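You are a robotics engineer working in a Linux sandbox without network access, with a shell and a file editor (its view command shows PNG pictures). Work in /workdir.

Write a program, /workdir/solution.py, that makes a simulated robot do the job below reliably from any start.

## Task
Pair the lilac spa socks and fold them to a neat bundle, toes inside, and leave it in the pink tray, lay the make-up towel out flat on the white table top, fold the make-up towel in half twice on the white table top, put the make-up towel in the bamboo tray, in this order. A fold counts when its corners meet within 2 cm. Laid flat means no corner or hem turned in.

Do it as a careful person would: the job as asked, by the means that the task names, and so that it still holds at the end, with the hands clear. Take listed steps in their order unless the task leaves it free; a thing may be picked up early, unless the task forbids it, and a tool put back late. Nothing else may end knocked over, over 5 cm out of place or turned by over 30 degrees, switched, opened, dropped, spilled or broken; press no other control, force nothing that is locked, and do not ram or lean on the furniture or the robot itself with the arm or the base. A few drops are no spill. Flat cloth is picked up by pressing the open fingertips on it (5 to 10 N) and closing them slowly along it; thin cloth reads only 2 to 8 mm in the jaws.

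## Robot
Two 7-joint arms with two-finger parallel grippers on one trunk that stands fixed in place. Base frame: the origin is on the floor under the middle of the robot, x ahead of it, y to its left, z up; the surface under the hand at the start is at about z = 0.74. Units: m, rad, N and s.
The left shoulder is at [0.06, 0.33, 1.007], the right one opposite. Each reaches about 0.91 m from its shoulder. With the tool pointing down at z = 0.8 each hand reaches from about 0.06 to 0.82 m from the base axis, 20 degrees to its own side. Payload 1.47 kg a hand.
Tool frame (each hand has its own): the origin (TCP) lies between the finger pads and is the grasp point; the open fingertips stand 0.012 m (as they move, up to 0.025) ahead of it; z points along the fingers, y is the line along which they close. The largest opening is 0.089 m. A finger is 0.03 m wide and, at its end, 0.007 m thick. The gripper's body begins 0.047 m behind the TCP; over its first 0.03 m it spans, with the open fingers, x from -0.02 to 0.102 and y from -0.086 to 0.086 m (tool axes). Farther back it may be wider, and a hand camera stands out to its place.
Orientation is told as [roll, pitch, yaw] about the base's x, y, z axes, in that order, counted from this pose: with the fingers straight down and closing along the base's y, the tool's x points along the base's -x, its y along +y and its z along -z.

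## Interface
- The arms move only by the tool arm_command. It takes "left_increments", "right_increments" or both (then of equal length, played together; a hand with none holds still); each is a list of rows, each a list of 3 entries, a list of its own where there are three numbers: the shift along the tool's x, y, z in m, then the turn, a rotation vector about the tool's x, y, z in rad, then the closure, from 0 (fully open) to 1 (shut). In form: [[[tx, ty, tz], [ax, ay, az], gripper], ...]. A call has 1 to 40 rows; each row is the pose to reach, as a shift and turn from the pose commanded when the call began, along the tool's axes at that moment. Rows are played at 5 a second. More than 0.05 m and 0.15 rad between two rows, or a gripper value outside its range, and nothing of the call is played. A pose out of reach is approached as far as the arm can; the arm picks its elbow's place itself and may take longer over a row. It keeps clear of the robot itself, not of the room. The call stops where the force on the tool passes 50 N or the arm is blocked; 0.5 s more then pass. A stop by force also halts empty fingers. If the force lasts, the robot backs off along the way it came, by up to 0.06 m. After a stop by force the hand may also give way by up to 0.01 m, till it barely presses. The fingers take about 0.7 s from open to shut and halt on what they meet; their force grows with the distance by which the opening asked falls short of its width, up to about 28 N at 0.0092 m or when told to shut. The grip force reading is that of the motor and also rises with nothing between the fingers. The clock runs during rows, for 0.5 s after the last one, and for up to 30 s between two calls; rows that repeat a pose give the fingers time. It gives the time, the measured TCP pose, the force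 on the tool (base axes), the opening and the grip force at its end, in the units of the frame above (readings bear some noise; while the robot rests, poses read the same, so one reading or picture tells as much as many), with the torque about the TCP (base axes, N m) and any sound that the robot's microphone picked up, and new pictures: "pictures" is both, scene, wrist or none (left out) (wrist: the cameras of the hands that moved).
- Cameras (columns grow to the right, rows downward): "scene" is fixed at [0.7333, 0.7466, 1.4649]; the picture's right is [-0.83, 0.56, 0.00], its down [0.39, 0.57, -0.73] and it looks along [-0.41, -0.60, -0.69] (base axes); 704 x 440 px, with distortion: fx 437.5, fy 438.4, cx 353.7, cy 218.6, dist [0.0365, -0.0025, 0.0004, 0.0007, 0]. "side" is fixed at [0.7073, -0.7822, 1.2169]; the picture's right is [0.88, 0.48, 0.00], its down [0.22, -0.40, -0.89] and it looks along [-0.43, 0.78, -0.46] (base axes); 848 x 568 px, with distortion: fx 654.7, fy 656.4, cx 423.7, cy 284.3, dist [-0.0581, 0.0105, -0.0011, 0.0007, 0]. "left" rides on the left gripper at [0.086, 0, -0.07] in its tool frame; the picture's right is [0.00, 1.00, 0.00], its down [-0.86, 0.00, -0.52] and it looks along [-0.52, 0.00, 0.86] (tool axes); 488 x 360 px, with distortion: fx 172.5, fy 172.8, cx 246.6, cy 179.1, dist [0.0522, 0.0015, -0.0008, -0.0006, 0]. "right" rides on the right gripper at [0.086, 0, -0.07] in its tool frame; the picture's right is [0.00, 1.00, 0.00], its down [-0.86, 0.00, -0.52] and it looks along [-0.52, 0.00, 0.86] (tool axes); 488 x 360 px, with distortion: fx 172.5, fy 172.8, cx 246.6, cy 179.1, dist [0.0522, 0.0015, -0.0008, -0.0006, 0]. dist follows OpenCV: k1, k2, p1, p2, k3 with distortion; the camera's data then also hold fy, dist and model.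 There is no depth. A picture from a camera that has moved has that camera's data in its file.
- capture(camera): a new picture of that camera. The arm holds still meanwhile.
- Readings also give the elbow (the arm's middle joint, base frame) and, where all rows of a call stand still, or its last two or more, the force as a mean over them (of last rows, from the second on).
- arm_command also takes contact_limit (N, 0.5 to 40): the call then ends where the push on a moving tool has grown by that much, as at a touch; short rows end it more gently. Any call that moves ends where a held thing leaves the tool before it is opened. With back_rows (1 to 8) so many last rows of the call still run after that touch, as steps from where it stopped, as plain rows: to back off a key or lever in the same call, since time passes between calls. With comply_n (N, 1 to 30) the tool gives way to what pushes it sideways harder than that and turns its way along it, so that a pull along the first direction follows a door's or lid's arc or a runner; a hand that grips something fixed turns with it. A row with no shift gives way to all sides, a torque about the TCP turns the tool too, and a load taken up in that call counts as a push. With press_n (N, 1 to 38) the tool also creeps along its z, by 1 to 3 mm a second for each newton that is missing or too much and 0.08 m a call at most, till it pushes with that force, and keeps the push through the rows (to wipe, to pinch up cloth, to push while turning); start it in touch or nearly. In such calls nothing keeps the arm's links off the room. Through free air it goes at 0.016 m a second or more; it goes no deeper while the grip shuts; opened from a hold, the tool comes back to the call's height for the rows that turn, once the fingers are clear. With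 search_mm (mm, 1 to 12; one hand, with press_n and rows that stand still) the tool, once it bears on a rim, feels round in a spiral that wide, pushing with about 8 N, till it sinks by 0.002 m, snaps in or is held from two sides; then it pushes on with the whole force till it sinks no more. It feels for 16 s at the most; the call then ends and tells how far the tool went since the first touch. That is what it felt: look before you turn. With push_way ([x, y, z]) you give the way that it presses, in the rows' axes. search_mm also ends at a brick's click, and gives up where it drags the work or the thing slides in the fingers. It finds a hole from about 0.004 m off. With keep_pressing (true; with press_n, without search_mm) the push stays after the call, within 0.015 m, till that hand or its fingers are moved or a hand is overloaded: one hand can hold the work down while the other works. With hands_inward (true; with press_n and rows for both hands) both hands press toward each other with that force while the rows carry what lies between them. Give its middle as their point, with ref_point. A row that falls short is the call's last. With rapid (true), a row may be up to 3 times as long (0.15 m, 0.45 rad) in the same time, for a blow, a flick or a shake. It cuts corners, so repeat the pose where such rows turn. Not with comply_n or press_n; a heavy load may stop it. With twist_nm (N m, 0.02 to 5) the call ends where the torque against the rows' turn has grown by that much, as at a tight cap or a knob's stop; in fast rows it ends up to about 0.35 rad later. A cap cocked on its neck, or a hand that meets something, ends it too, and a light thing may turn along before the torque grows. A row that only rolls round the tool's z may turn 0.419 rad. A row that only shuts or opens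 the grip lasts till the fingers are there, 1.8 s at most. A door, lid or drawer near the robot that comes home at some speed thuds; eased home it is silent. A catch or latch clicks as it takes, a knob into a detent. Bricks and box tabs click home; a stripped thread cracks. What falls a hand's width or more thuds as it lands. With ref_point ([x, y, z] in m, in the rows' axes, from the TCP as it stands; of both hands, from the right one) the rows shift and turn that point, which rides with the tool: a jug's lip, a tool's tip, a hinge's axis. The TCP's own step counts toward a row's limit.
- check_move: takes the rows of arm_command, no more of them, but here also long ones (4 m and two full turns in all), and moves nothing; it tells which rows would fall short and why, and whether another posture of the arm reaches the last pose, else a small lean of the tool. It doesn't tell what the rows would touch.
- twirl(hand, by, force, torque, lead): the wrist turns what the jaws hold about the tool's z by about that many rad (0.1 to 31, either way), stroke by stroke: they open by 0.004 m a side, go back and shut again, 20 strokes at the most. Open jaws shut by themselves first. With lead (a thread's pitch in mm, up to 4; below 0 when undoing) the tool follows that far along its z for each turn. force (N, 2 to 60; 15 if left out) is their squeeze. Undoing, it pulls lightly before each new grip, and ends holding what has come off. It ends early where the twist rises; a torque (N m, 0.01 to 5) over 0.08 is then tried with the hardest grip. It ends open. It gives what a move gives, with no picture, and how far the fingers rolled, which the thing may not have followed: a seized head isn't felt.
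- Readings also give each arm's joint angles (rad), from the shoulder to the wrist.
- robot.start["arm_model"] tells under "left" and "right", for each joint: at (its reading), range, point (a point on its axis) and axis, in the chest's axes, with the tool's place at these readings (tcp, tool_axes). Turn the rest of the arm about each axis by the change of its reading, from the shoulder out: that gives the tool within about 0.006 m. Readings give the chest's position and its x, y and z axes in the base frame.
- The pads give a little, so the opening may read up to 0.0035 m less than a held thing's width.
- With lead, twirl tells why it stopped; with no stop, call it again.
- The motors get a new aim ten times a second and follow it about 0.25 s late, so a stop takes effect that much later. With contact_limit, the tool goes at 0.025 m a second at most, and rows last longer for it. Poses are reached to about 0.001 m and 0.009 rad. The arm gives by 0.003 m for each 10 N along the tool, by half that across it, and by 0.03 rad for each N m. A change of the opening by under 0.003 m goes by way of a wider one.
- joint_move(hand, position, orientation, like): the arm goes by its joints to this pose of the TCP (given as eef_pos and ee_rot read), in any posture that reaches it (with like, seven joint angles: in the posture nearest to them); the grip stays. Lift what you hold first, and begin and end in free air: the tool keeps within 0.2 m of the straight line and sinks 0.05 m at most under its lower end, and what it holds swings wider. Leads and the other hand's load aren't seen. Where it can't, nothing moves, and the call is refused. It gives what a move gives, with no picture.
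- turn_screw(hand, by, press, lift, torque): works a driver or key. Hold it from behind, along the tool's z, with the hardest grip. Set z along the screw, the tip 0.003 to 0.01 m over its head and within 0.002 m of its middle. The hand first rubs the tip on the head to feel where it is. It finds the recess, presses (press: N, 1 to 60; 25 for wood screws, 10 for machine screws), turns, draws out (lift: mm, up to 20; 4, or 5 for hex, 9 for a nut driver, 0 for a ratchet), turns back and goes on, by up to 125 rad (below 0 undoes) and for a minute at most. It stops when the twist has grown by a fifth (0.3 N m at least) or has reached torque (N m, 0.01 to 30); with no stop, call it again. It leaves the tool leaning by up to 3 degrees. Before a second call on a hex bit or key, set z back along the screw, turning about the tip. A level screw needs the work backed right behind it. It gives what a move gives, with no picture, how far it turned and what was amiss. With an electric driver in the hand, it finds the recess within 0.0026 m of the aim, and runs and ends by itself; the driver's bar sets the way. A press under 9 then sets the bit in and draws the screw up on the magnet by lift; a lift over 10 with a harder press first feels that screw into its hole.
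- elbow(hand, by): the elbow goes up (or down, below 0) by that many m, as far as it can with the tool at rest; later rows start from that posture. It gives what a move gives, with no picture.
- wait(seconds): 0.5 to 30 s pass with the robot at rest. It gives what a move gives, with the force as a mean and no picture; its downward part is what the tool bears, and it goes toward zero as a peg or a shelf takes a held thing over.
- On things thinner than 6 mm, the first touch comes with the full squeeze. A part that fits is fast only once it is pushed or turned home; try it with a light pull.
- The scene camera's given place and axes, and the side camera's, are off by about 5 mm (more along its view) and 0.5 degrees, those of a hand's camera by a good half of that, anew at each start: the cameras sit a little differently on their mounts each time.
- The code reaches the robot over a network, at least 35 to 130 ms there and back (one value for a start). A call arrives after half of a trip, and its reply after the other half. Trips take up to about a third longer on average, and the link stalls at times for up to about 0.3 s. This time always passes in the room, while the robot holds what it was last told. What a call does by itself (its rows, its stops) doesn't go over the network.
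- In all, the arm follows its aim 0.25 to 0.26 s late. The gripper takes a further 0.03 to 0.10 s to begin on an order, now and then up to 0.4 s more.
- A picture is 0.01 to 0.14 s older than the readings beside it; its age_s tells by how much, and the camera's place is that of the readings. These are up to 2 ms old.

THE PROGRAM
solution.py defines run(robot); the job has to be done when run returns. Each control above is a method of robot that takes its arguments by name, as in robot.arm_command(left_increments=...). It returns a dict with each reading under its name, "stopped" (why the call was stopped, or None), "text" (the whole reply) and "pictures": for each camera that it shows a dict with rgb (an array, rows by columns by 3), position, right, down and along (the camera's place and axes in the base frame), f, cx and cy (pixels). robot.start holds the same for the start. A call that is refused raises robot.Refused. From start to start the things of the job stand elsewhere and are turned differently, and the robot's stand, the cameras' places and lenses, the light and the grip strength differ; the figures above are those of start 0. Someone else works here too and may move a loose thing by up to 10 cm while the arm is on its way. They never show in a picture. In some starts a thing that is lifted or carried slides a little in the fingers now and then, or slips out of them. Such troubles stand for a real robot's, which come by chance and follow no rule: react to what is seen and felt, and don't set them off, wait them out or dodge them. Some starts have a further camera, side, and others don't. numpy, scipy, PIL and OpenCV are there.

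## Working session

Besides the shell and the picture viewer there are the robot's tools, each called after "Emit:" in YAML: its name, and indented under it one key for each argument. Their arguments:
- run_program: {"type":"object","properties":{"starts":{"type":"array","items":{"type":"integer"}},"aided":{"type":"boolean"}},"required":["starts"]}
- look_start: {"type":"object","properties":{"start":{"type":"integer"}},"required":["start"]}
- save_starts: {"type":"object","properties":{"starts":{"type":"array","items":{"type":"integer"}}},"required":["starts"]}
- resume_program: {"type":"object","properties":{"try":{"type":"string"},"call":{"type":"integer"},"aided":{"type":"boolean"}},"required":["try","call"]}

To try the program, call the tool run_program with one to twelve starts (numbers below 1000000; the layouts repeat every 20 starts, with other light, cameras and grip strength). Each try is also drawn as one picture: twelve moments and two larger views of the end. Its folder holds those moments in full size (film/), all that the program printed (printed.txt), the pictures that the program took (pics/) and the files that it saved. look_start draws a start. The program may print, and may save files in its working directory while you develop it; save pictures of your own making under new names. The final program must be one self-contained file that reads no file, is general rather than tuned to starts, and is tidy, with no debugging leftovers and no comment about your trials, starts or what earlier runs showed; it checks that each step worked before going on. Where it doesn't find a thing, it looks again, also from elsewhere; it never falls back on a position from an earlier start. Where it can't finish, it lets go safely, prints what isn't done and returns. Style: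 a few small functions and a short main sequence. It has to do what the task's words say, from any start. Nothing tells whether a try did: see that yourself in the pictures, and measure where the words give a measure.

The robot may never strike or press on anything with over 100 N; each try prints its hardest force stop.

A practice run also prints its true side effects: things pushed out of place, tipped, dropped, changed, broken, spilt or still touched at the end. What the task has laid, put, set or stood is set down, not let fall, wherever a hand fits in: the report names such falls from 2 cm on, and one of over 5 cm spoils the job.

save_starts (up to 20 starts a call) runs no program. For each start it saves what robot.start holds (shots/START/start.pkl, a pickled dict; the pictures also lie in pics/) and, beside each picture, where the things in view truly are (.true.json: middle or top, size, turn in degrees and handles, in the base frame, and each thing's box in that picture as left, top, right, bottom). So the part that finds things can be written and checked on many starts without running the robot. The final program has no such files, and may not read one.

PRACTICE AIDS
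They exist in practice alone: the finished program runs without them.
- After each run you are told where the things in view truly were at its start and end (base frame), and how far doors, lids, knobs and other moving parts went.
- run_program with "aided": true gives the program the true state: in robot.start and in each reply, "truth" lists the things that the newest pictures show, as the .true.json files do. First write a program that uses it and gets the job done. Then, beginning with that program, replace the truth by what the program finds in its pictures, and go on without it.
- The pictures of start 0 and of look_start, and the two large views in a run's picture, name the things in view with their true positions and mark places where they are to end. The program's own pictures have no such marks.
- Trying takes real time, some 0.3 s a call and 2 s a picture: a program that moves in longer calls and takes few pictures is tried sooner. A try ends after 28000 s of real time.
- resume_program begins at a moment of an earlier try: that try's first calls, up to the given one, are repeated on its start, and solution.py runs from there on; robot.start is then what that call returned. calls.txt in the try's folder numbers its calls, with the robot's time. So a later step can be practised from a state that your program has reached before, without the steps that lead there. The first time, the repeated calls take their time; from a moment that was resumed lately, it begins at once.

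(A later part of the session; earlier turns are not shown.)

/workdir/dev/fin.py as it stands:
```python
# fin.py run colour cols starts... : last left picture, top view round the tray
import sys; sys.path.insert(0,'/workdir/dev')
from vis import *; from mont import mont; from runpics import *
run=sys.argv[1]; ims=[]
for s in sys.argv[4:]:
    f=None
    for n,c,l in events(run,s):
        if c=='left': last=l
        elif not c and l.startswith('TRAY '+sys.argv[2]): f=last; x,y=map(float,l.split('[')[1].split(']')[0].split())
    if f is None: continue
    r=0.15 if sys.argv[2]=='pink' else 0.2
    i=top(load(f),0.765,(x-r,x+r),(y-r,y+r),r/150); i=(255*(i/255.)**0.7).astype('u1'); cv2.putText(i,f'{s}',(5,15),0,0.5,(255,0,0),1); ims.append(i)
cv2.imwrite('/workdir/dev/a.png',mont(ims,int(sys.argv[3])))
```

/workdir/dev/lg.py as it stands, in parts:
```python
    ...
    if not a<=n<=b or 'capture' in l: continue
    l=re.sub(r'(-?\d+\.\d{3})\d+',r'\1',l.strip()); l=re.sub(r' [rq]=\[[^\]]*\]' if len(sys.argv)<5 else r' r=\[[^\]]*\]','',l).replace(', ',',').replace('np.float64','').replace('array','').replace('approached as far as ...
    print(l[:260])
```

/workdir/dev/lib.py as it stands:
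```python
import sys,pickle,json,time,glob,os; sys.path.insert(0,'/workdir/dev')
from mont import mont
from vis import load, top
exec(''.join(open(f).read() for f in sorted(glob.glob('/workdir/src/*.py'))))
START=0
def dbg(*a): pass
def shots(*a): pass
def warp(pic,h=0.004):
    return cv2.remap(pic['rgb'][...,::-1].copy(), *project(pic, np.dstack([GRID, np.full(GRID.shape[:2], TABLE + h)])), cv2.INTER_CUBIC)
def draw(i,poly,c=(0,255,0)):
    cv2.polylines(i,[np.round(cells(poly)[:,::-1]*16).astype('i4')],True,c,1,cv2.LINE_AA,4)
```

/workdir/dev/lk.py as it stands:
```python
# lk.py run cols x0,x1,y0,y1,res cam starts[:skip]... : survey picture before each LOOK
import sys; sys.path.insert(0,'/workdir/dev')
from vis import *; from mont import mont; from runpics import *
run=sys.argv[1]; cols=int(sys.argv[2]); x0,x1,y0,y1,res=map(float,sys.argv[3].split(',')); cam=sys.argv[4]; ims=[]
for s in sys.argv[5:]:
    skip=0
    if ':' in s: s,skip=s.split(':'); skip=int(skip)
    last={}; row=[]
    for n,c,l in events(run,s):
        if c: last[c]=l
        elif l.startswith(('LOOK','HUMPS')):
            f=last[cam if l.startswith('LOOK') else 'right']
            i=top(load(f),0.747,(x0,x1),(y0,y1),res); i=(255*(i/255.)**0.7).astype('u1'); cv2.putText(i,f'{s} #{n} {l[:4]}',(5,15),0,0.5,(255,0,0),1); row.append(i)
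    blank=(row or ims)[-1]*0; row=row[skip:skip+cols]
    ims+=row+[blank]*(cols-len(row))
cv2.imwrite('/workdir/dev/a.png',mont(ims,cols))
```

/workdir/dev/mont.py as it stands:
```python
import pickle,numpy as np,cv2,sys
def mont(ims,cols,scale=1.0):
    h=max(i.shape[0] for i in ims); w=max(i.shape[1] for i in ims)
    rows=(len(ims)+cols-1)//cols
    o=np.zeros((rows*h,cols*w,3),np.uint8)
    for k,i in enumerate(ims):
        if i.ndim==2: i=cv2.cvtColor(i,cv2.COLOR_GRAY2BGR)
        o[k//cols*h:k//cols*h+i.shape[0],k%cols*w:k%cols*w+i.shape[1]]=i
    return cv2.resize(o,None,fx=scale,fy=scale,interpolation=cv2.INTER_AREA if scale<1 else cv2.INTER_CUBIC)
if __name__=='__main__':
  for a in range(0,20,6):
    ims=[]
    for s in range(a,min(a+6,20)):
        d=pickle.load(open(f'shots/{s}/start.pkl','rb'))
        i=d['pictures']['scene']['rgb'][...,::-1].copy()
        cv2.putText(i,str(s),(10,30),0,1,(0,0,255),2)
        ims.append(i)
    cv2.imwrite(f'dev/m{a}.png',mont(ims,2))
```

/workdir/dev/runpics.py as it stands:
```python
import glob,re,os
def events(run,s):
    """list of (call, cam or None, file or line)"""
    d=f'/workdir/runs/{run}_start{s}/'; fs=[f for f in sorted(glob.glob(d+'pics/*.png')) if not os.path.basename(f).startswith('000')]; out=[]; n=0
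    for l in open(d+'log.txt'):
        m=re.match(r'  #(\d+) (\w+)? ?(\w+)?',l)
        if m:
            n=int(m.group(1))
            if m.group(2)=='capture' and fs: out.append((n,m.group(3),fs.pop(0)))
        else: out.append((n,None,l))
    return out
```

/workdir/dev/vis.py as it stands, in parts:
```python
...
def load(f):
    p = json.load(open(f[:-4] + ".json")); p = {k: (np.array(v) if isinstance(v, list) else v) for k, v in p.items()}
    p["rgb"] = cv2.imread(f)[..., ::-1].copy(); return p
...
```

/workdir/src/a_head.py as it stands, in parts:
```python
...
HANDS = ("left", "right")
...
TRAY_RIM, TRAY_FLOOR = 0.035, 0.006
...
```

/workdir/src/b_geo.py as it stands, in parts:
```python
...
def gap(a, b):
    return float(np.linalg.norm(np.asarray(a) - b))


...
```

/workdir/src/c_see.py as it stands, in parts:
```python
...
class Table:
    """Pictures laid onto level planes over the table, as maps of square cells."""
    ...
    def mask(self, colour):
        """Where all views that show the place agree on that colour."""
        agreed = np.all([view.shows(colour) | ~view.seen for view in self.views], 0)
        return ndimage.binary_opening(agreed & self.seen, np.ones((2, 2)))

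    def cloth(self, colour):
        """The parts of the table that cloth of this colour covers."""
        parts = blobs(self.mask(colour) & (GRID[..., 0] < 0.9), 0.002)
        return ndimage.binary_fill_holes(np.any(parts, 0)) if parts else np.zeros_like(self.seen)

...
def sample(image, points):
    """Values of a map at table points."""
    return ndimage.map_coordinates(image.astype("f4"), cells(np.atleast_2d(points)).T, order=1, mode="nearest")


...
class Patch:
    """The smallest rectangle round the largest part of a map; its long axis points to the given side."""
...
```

View /workdir/dev/b.png

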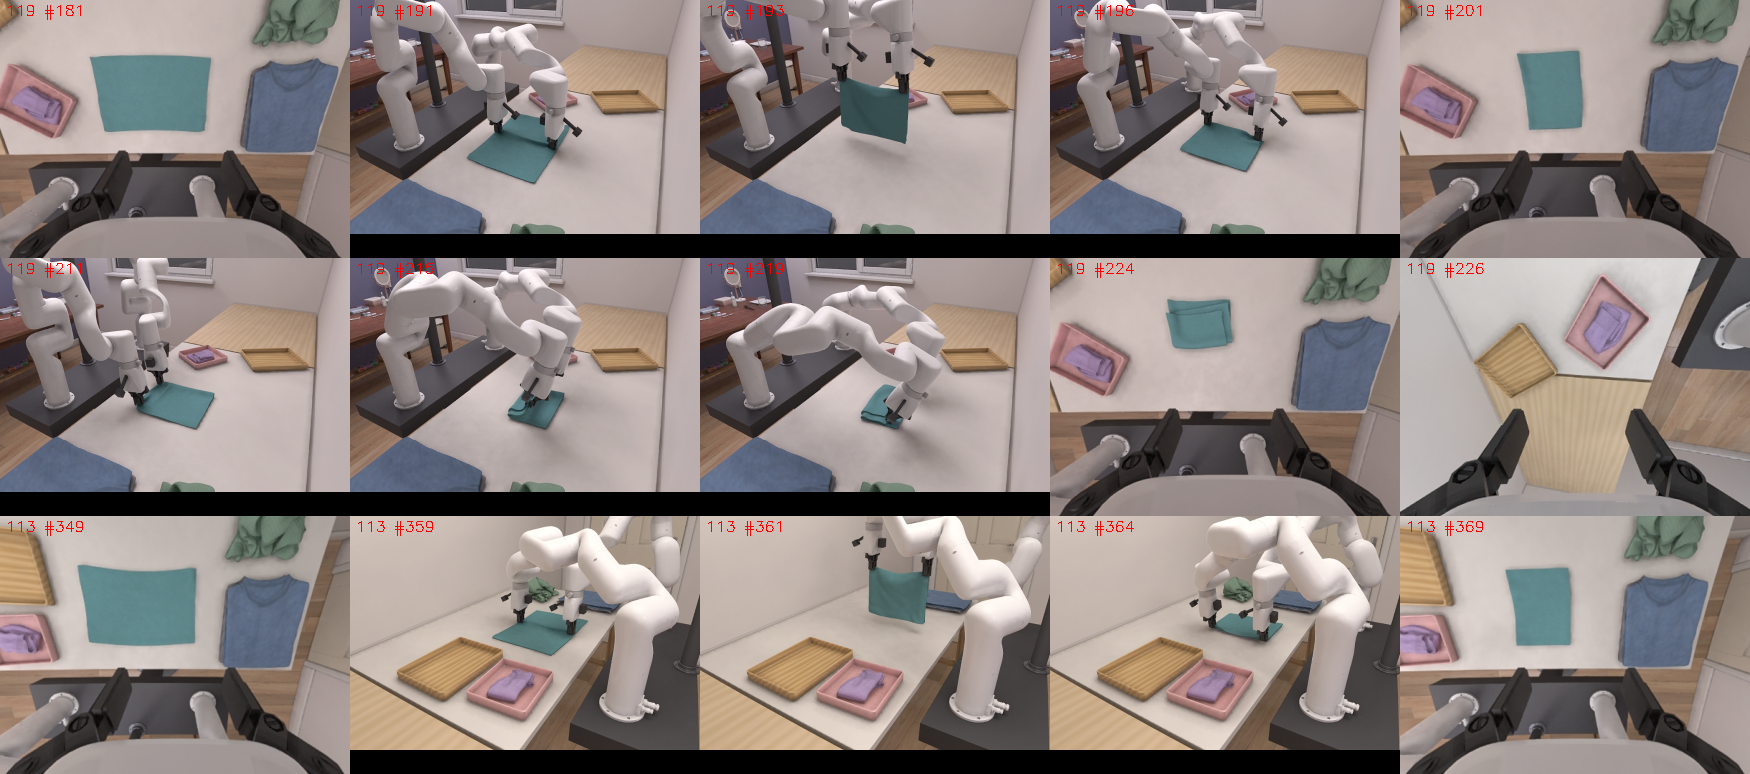

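View /workdir/dev/a.png

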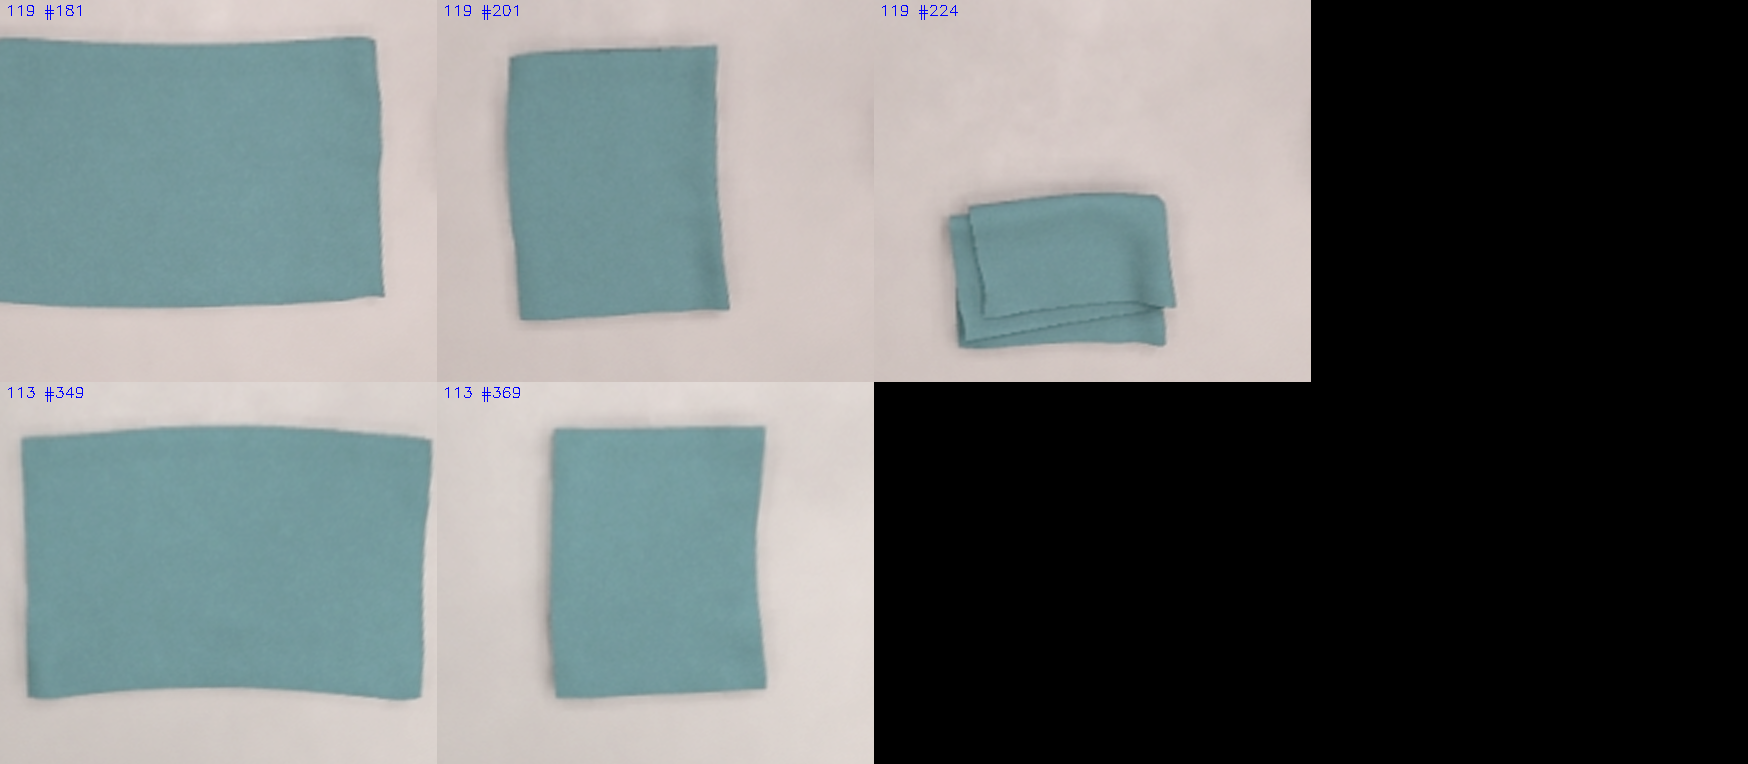

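```bash
cd /workdir && grep -v '^  #' runs/012_start111/log.txt | awk '/VARIANT/{exit} 1' | grep -v 'THICK\|UNMOVED\|COSTS' | sed 's/np.float64//g; s/the commanded.*//' | cut -c1-140;  for s in 110 115 101 113 118 119 104 109 108 107 102; do echo -n "$s: "; grep -v '^  #' runs/012_start$s/log.txt | awk '/VARIANT/{exit} 1' | grep 'LOOK\|MISHAP\|TRAY pink [0-9]' | cut -c1-45 | sed 's/LOOK //' | cut -d' ' -f1-6 | tr '\n' '|'; echo; done; python dev/fin.py 012 pink 6 110 115 101 113 118 119 104 109 108 107 102; cp dev/a.png dev/b.png; python dev/lk.py 012 6 0.2,0.8,-0.32,0.38,0.0025 left 111 111:6 115 110
```

```text
LOOK 5 0 0.0586 0.37 0.21 0.572 [([0.525, 0.124], 1, -120)]
TWO 0.971 [([0.633, 0.085], -1, -79, (0.98)), ([0.526, 0.128], 1, -120, (0.98))]
BASE? [0.589 0.077] 0.026 0.98
BASE? [0.564 0.105] 0.05 0.98
LOOK 23 0 0.0608 0.38 0.155 0.527 [([0.635, 0.085], -1, -79)]
TWO 0.865 [([0.635, 0.085], -1, -79, (0.95)), ([0.357, 0.098], -1, 95, (0.79))]
BASE? [0.591 0.077] 0.027 0.95
BASE? [0.402 0.102] 0.024 0.79
SETOUT 0.051 [0.591 0.077] [ 0.568 -0.17 ] [-1.  0.] -1
LOOK 44 0 0.0601 0.57 0.296 0.516 [([0.559, -0.214], -1, 178)]
TWO 0.879 [([0.561, -0.214], -1, 178, (0.93)), ([0.361, 0.051], 1, -78, (0.83))]
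BASE? [ 0.563 -0.169] 0.04 0.93
BASE? [0.405 0.06 ] 0.058 0.83
BASE? [0.405 0.06 ] 0.058 0.83
SETOUT 0.006 [ 0.563 -0.169] [ 0.538 -0.074] [-0. -1.] -1
LOOK 63 0 0.0387 0.388 0.162 0.696 [([0.579, -0.065], -1, -84)]
TWO 0.788 [([0.577, -0.065], -1, -88, (0.86)), ([0.584, -0.078], -1, -73, (0.84))]
BASE? [ 0.532 -0.067] 0.082 0.86
BASE? [ 0.541 -0.091] 0.108 0.84
LOOK 82 0 0.045 0.321 0.114 0.551 [([0.482, 0.061], 1, 176)]
TWO 0.643 [([0.466, 0.049], 1, 180, (0.8)), ([0.57, -0.004], -1, -56, (0.71))]
LOOK 100 0 0.0442 0.322 0.114 0.576 [([0.548, 0.021], 1, 131)]
TWO 0.702 [([0.548, 0.02], 1, 139, (0.78)), ([0.42, 0.079], -1, 128, (0.72))]
BASE? [ 0.518 -0.014] 0.143 0.78
BASE? [0.455 0.107] 0.055 0.72
MISHAP the sock has been moved
LOOK 111 0 0.0442 0.322 0.114 0.572 [([0.548, 0.022], 1, 131)]
TWO 0.698 [([0.555, 0.018], -1, -43, (0.79)), ([0.419, 0.08], -1, 128, (0.72))]
LOOK 128 0 0.0453 0.322 0.114 0.555 [([0.562, 0.01], 1, 128)]
TWO 0.678 [([0.563, 0.01], 1, 126, (0.82)), ([0.403, 0.056], -1, 129, (0.73))]
LOOK 146 0 0.0507 0.35 0.118 0.462 [([0.54, 0.02], 1, 142)]
TWO 0.741 [([0.569, -0.004], -1, -56, (0.73)), ([0.398, 0.076], -1, -81, (0.75))]
BASE? [ 0.532 -0.03 ] 0.18 0.73
BASE? [0.354 0.069] 0.025 0.75
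BASE? [ 0.532 -0.03 ] 0.18 0.73
LOOK 166 0 0.0294 0.363 0.136 0.801 [([0.566, -0.013], -1, -53)]
LOOK 186 1 0.027 0.329 0.123 0.73 [([0.582, -0.058], -1, -62)]
LOOK 206 2 0.0256 0.314 0.125 0.701 [([0.583, -0.059], -1, -63)]
110: 5 0 0.0623 0.369 0.154 0.478|25 0 0.0596 0.369 0.15 0.485|44 0 0.0378 0.386 0.155 0.889|64 1 0.0275 0.285 0.128 0.671|84 2 0.0169 0.153 0.128 0.478|TRAY pink 1.34 [0.36  0.436]|TRAY pink 0.7 [0.344 0.44 ]|
115: 5 0 0.0512 0.378 0.216 0.668|24 0 0.0566 0.382 0.157 0.58|42 0 0.0596 0.382 0.157 0.551|61 0 0.0343 0.382 0.157 0.967|81 1 0.0246 0.282 0.122 0.677|101 2 0.0149 0.145 0.122 0.0|TRAY pink 1.36 [0.32  0.312]|TRAY pink 0.8 [0.32  0.312]|
101: 5 0 0.0659 0.393 0.357 0.506|25 0 0.0337 0.381 0.156 0.961|46 1 0.0234 0.279 0.119 0.662|66 2 0.015 0.158 0.115 0.0|TRAY pink 1.33 [0.364 0.408] 69|TRAY pink 0.79 [0.364 0.408] 69|
113: 5 0 0.0676 0.37 0.366 0.501|25 0 0.0339 0.38 0.157 0.976|45 1 0.0245 0.282 0.123 0.675|65 2 0.0138 0.144 0.116 0.0|TRAY pink 1.36 [0.372 0.424] 94|TRAY pink 0.78 [0.372 0.428] 94|
118: 5 0 0.0661 0.377 0.354 0.496|25 0 0.0643 0.377 0.157 0.506|45 0 0.0326 0.38 0.146 0.935|66 1 0.0234 0.275 0.116 0.631|86 2 0.0139 0.14 0.117 0.0|TRAY pink 1.35 [0.3  |TRAY pink 0.72 [0.304 0.376] 90|
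119: 5 0 0.0636 0.366 0.349 0.5|24 0 0.0336 0.382 0.153 0.956|45 1 0.024 0.275 0.118 0.652|65 2 0.0147 0.146 0.121 0.0|TRAY pink 1.28 [0.452 0.332] 53|TRAY pink 0.63 [0.448 0.328] 142|
104: 5 0 0.0663 0.38 0.156 0.492|25 0 0.035 0.382 0.161 0.97|46 1 0.0256 0.286 0.126 0.696|66 2 0.0143 0.148 0.114 0.0|TRAY pink 1.35 [0.384 0.392] 88|TRAY pink 0.74 [0.384 0.396] 88|
109: 5 0 0.0659 0.376 0.157 0.491|24 0 0.0634 0.376 0.157 0.51|44 0 0.0347 0.374 0.156 0.91|64 1 0.0265 0.268 0.135 0.656|85 2 0.0149 0.138 0.126 0.0|TRAY pink 1.32 [0.32 0.4 ]|TRAY pink 0.74 [0.32  0.404]|
108: 5 0 0.0678 0.38 0.158 0.491|24 0 0.0349 0.38 0.159 0.969|44 1 0.0251 0.28 0.124 0.678|64 2 0.0131 0.143 0.11 0.0|TRAY pink 1.35 [0.372 0.376] 86|TRAY pink 0.73 [0.368 0.376] 86|
107: 5 0 0.0664 0.38 0.158 0.503|25 0 0.0343 0.381 0.159 0.98|45 1 0.0246 0.28 0.124 0.67|66 2 0.0147 0.153 0.118 0.0|TRAY pink 1.2 [0.372 0.404] 86|TRAY pink 0.66 [0.372 0.408] -2|
102: 6 0 0.0645 0.374 0.155 0.477|26 0 0.0335 0.375 0.156 0.955|46 1 0.0242 0.281 0.121 0.665|66 2 0.0147 0.155 0.115 0.0|TRAY pink 1.33 [0.416 0.384] 90|TRAY pink 0.79 [0.412 0.388] 86|
```

View /workdir/dev/a.png

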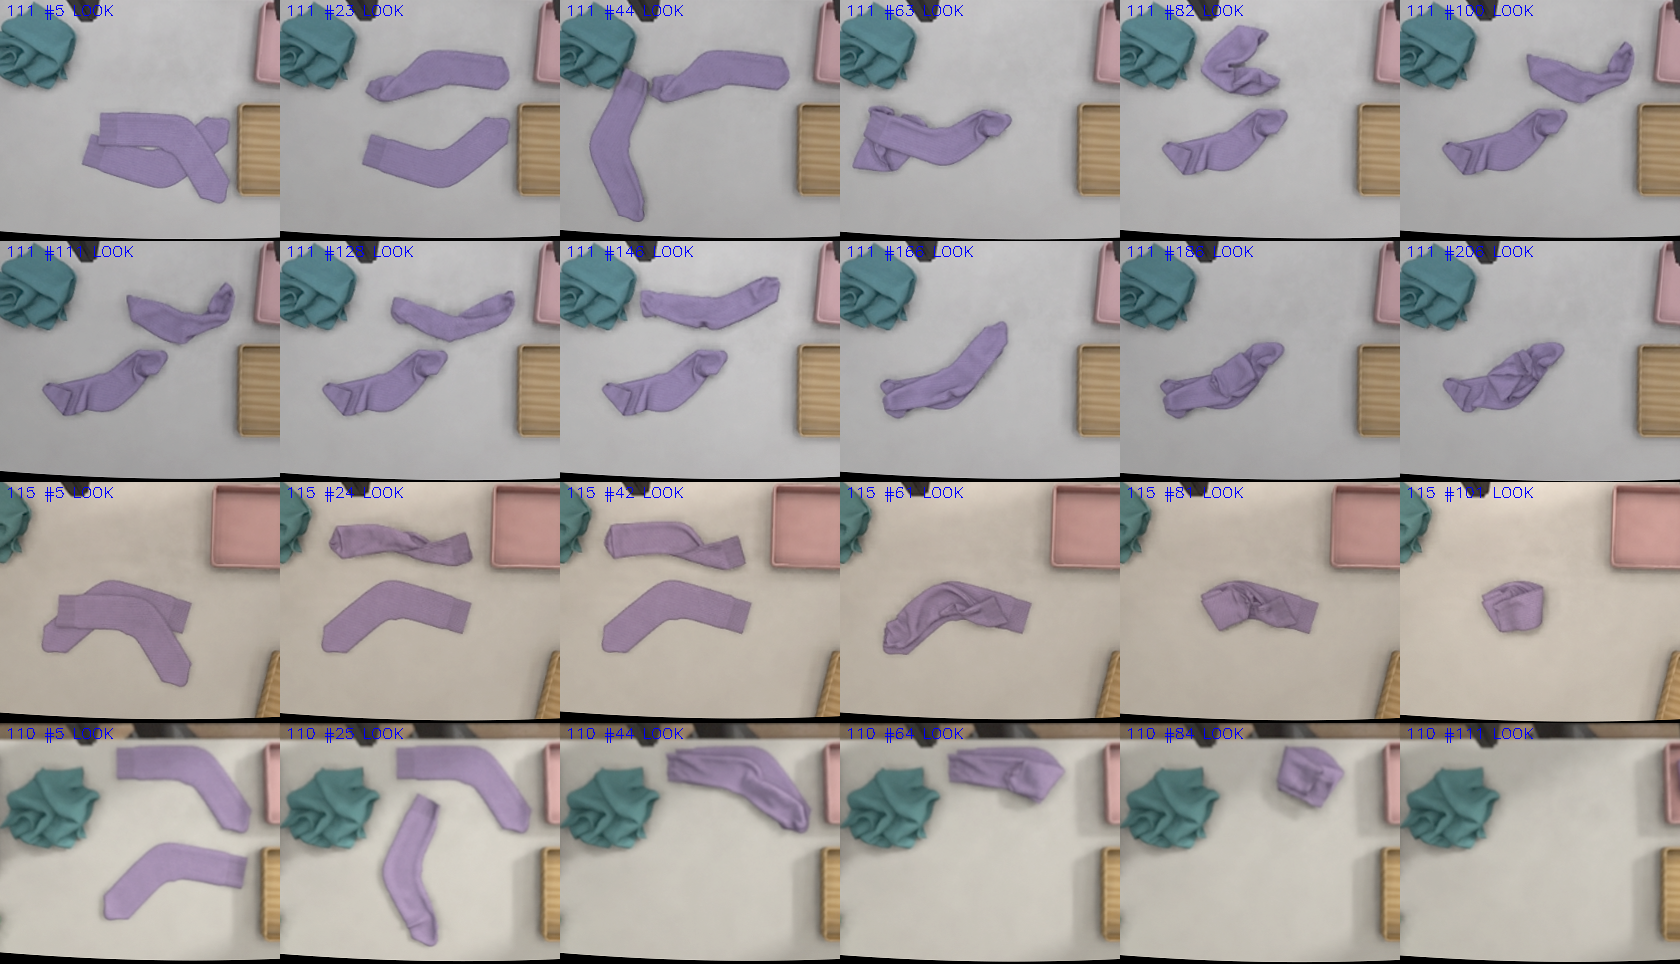

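View /workdir/dev/b.png

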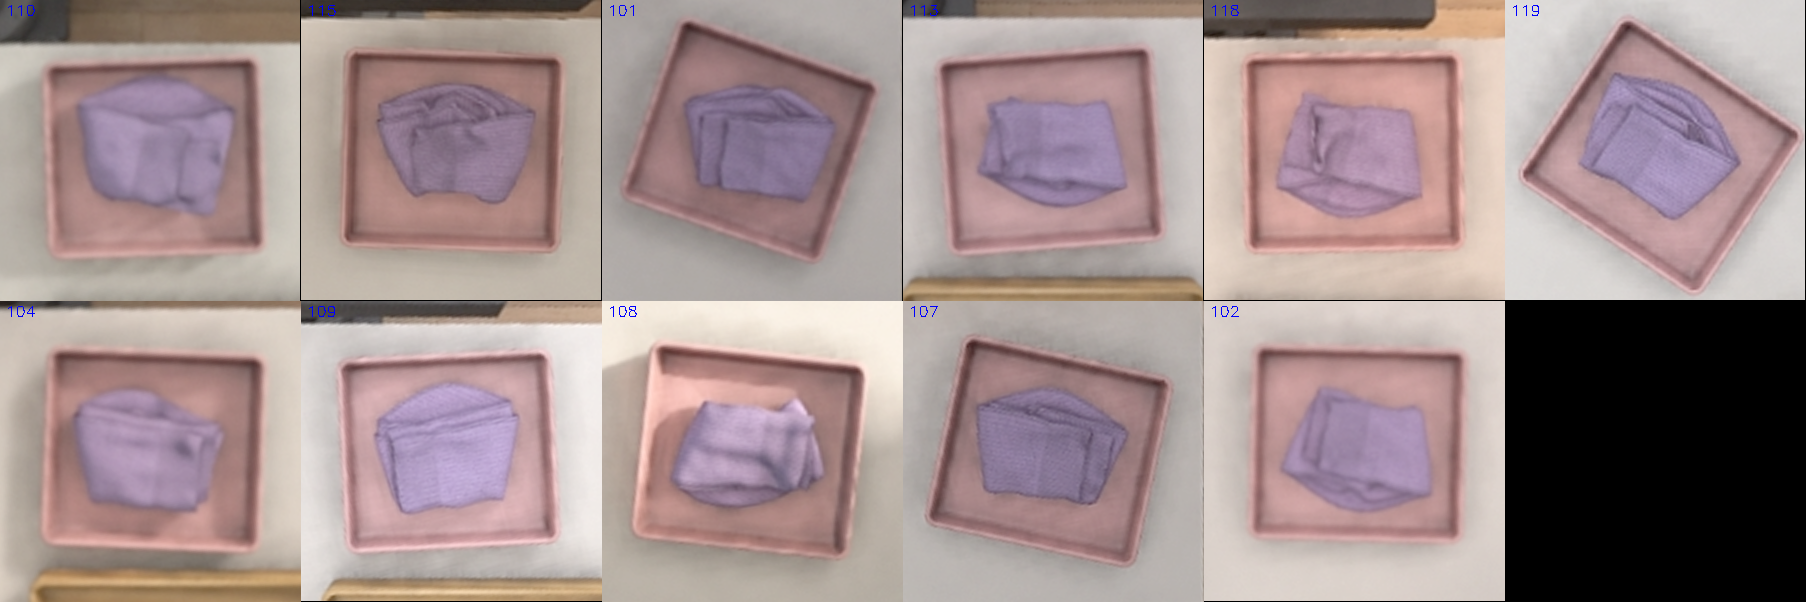

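```bash
cd /workdir && for s in 111 115 110 109; do echo == $s; grep -v '^  #' runs/012_start$s/log.txt | awk '/VARIANT/{exit} 1' | grep 'COSTS\|LOOK' | cut -c1-50 | head -14 | tr '\n' '|'; echo; done; grep -h UNMOVED runs/012_start*/log.txt | awk '{print $3}' | sort -n | awk '{a[NR]=$1} END{for(i=NR-24;i<=NR;i++) printf "%s ", a[i]; print "n=" NR, "med", a[int(NR/2)]}'; grep -B6 'has been moved' runs/012_start{102,118,111}/log.txt | grep 'UNMOVED\|capture' | cut -c1-70
cat > dev/t_tray.py <<'E'
exec(open('/workdir/dev/lib.py').read())
from runpics import *
ims=[]
for s,n in [('119',226),('119',228),('119',230),('102',289),('102',299)]:
    f=[l for m,c,l in events('012',s) if c=='left' and m<=n][-1]; p=load(f)
    T=Table([p],(TRAY_RIM-0.003,0.012)); i=warp(p,0.03); m=T.mask('wood'); j=i.copy(); j[m]=(0,0,255)
    v=T.views[0]; k=(sample(v.hue,[[0.81,0.49]]),sample(v.strength,[[0.81,0.49]])); print(s,n,k)
    ims+=[i[200:470,480:800],j[200:470,480:800]]
cv2.imwrite('/workdir/dev/a.png',mont(ims,4))
E
python dev/t_tray.py
```

```text
== 111
COSTS [6.66, 7.14]|LOOK 5 0 0.0586 0.37 0.21 0.572 [([0.525, 0.124], |COSTS [0.6, 1.05, 1.18, 1.62]|COSTS [13.74, 14.33]|LOOK 23 0 0.0608 0.38 0.155 0.527 [([0.635, 0.085]|COSTS [3.3, 2.82, 3.99, 3.51]|COSTS [13.68, 14.16]|LOOK 44 0 0.0601 0.57 0.296 0.516 [([0.559, -0.214|COSTS [2.98, 3.09, 3.23, 3.55]|COSTS [4.66, 4.82]|LOOK 63 0 0.0387 0.388 0.162 0.696 [([0.579, -0.06|COSTS [1.72, 1.8, 1.82, 1.88]|COSTS [9.12, 9.4]|LOOK 82 0 0.045 0.321 0.114 0.551 [([0.482, 0.061]|
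== 115
COSTS [6.33, 6.95]|LOOK 5 0 0.0512 0.378 0.216 0.668 [([0.524, 0.029]|COSTS [0.42, 1.09, 1.0, 1.68]|COSTS [13.0, 13.83]|LOOK 24 0 0.0566 0.382 0.157 0.58 [([0.482, -0.047|COSTS [4.45, 4.24, 5.21, 5.04]|COSTS [0.43, 1.24]|COSTS [3.97, 3.79]|COSTS [13.12, 13.92]|LOOK 42 0 0.0596 0.382 0.157 0.551 [([0.482, -0.04|COSTS [3.36, 3.31, 4.13, 4.08]|COSTS [0.41, 1.19]|LOOK 61 0 0.0343 0.382 0.157 0.967 [([0.484, -0.04|COSTS [1.05, 1.51]|
== 110
COSTS [16.12, 16.38]|LOOK 5 0 0.0623 0.369 0.154 0.478 [([0.534, 0.08],|COSTS [3.04, 3.24, 3.31, 3.48]|COSTS [16.47, 16.63]|LOOK 25 0 0.0596 0.369 0.15 0.485 [([0.295, 0.157]|COSTS [4.42, 4.46, 4.59, 4.63]|COSTS [1.69, 2.3]|LOOK 44 0 0.0378 0.386 0.155 0.889 [([0.296, 0.15]|COSTS [3.3, 3.42]|LOOK 64 1 0.0275 0.285 0.128 0.671 [([0.315, 0.018|COSTS [2.39, 2.36]|LOOK 84 2 0.0169 0.153 0.128 0.478 [([0.344, 0.117|
== 109
COSTS [15.66, 16.09]|LOOK 5 0 0.0659 0.376 0.157 0.491 [([0.275, 0.066]|COSTS [1.61, 2.1, 2.15, 2.65]|COSTS [14.11, 14.52]|LOOK 24 0 0.0634 0.376 0.157 0.51 [([0.275, 0.066]|COSTS [2.54, 2.61, 3.05, 3.12]|COSTS [1.59, 1.83]|LOOK 44 0 0.0347 0.374 0.156 0.91 [([0.475, 0.027]|COSTS [2.13, 1.89]|LOOK 64 1 0.0265 0.268 0.135 0.656 [([0.474, 0.024|LOOK 85 2 0.0149 0.138 0.126 0.0 []|
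0.004 0.004 0.004 0.0042 0.0042 0.0042 0.0042 0.0042 0.0042 0.0042 0.0043 0.0043 0.0043 0.0043 0.0046 0.0047 0.005 0.0054 0.0056 0.0062 0.0062 0.0062 0.0078 0.009 0.0095 n=267 med 0.0011
runs/012_start102/log.txt-  #163 capture left pic 60 ('lila', [0.417, 
runs/012_start102/log.txt-UNMOVED left 0.0023
runs/012_start102/log.txt-  #164 capture right pic 61 ('lila', [0.417,
runs/012_start102/log.txt-UNMOVED right 0.0062
runs/012_start102/log.txt-  #192 capture left pic 70 ('lila', [0.417, 
runs/012_start102/log.txt-UNMOVED left 0.0023
runs/012_start102/log.txt-  #193 capture right pic 71 ('lila', [0.417,
runs/012_start102/log.txt-UNMOVED right 0.0062
runs/012_start102/log.txt-  #239 capture left pic 86 ('lila', [0.417, 
runs/012_start102/log.txt-UNMOVED left 0.0028
runs/012_start102/log.txt-  #240 capture right pic 87 ('lila', [0.417,
runs/012_start102/log.txt-UNMOVED right 0.0062
runs/012_start118/log.txt-  #269 capture right pic 87 ('lila', [0.302,
runs/012_start118/log.txt-  #271 capture left pic 88 ('lila', [0.302, 
runs/012_start118/log.txt-UNMOVED left 0.0095
runs/012_start111/log.txt-  #102 capture left pic 37 ('lila', [0.556, 
runs/012_start111/log.txt-UNMOVED left 0.0078
runs/012_start111/log.txt-  #287 capture right pic 100 ('lila', [0.52,
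runs/012_start111/log.txt-  #289 capture left pic 101 ('lila', [0.52, 
runs/012_start111/log.txt-UNMOVED left 0.009
119 226 (array([-62.451504], dtype=float32), array([0.41986784], dtype=float32))
119 228 (array([-64.55526], dtype=float32), array([0.4883883], dtype=float32))
119 230 (array([-63.23513], dtype=float32), array([0.50143975], dtype=float32))
102 289 (array([-60.00141], dtype=float32), array([0.45446914], dtype=float32))
102 299 (array([0.], dtype=float32), array([0.], dtype=float32))
```

View /workdir/dev/a.png

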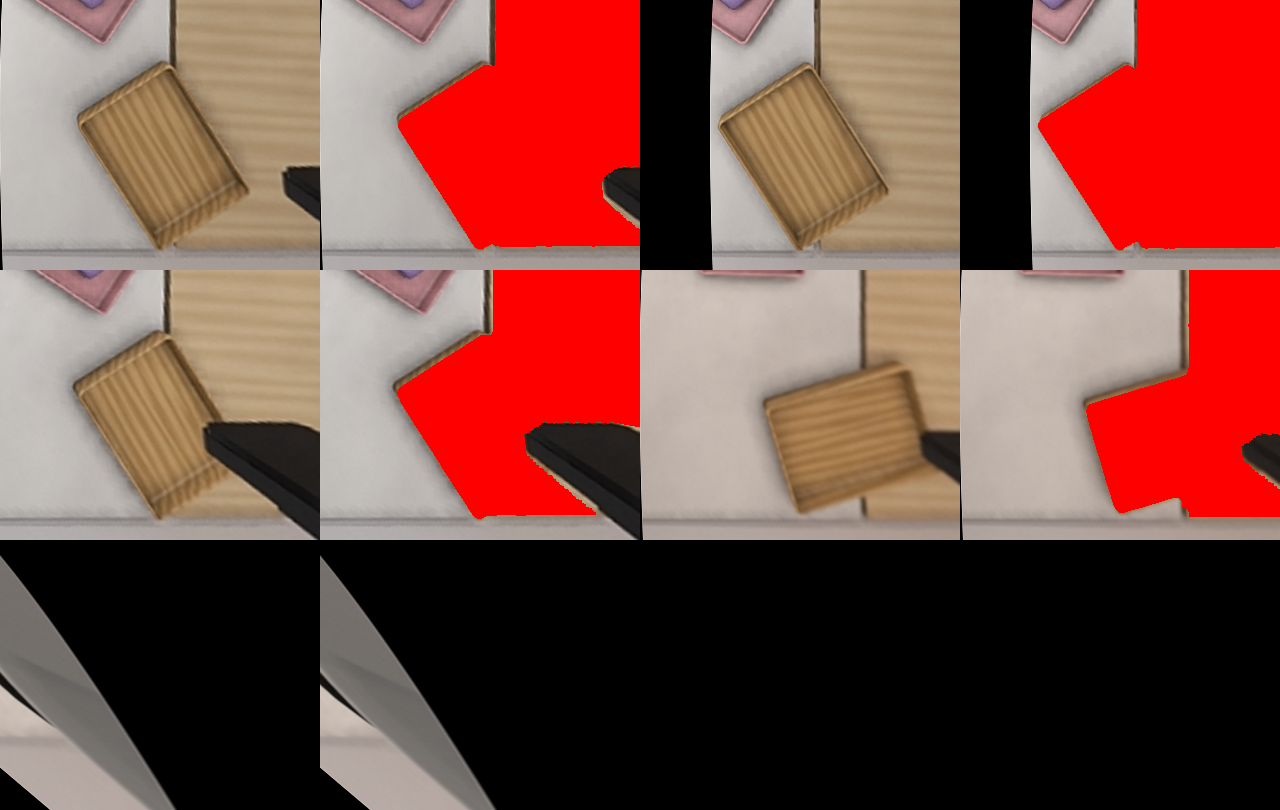

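```bash
cd /workdir && cat dev/runpics.py; grep -m1 '#248 capture' runs/012_start102/log.txt | cut -c1-900; cat > dev/t_cal.py <<'E'
exec(open('/workdir/dev/lib.py').read())
from runpics import *
import re,ast
for s,n in [('102',248),('119',181),('113',349),('104',170),('108',188),('115',185),('110',386),('101',321),('109',226),('107',212)]:
    L=open(f'/workdir/runs/012_start{s}/log.txt').read()
    l=re.search(rf'#{n} capture right pic \d+ (.*)',L)[1]; t=[ast.literal_eval(x) for x in re.findall(r"\('[^)]*\)",l)]
    t=[x for x in t if x[0]=='make'][0]; c=np.array(t[2])[:,:2]
    out=[]
    for m,cam,f in events('012',s):
        if cam in HANDS and n-1<=m<=n:
            p=Patch(Table([load(f)]).cloth('towel')); out.append((cam,(1000*(p.centre-c.mean(0))).round(1),round(p.length,3),round(p.width,3)))
    print(s,np.round([gap(c[i],c[i-1]) for i in range(4)],3),t[3],*out)
E
python dev/t_cal.py
```

```text
import glob,re,os
def events(run,s):
    """list of (call, cam or None, file or line)"""
    d=f'/workdir/runs/{run}_start{s}/'; fs=[f for f in sorted(glob.glob(d+'pics/*.png')) if not os.path.basename(f).startswith('000')]; out=[]; n=0
    for l in open(d+'log.txt'):
        m=re.match(r'  #(\d+) (\w+)? ?(\w+)?',l)
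        if m:
            n=int(m.group(1))
            if m.group(2)=='capture' and fs: out.append((n,m.group(3),fs.pop(0)))
        else: out.append((n,None,l))
    return out
  #248 capture right pic 89 ('lila', [0.417, 0.388, 0.761], [[0.362, 0.34, 0.753], [0.441, 0.304, 0.75], [0.464, 0.458, 0.761], [0.378, 0.449, 0.755]], 0.781, None) ('lila', [0.409, 0.39, 0.76], [[0.353, 0.344, 0.763], [0.437, 0.315, 0.753], [0.459, 0.45, 0.754], [0.372, 0.443, 0.754]], 0.775, None) ('make', [0.478, -0.067, 0.743], [[0.301, -0.264, 0.743], [0.586, -0.308, 0.743], [0.647, 0.143, 0.743], [0.356, 0.168, 0.743]], 0.754, None)
102 [0.435 0.288 0.455 0.292] 0.754 ('left', array([5.9, 5.2]), 0.447, 0.299) ('right', array([ 3.2, -3. ]), 0.455, 0.304)
119 [0.287 0.439 0.287 0.454] 0.751 ('left', array([ 8.6, -3.8]), 0.458, 0.303) ('right', array([1.6, 2.1]), 0.45, 0.297)
113 [0.286 0.457 0.287 0.436] 0.751 ('left', array([-5.8, -1.7]), 0.456, 0.303) ('right', array([-6.9,  3.2]), 0.452, 0.301)
104 [0.278 0.438 0.283 0.455] 0.753 ('left', array([ 8.3, -1.3]), 0.45, 0.302) ('right', array([4.8, 3.7]), 0.453, 0.301)
108 [0.286 0.455 0.285 0.44 ] 0.756 ('left', array([-4. , -2.7]), 0.454, 0.299) ('right', array([-1.4,  5. ]), 0.454, 0.299)
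115 [0.268 0.457 0.27  0.436] 0.754 ('left', array([-9. , -2.6]), 0.459, 0.288) ('right', array([-6.6,  6.2]), 0.462, 0.285)
110 [0.285 0.438 0.27  0.458] 0.769 ('left', array([4.7, 2.3]), 0.452, 0.297) ('right', array([ 5.6, -8.2]), 0.454, 0.293)
101 [0.268 0.433 0.291 0.456] 0.76 ('left', array([3.3, 6.6]), 0.45, 0.291) ('right', array([5.4, 5.3]), 0.456, 0.295)
109 [0.266 0.434 0.269 0.457] 0.754 ('left', array([ 6.8, -3.8]), 0.454, 0.283) ('right', array([10.8,  6.2]), 0.462, 0.287)
107 [0.457 0.273 0.439 0.26 ] 0.755 ('left', array([-9. ,  0.3]), 0.455, 0.281) ('right', array([-6.6,  8.2]), 0.467, 0.285)
```

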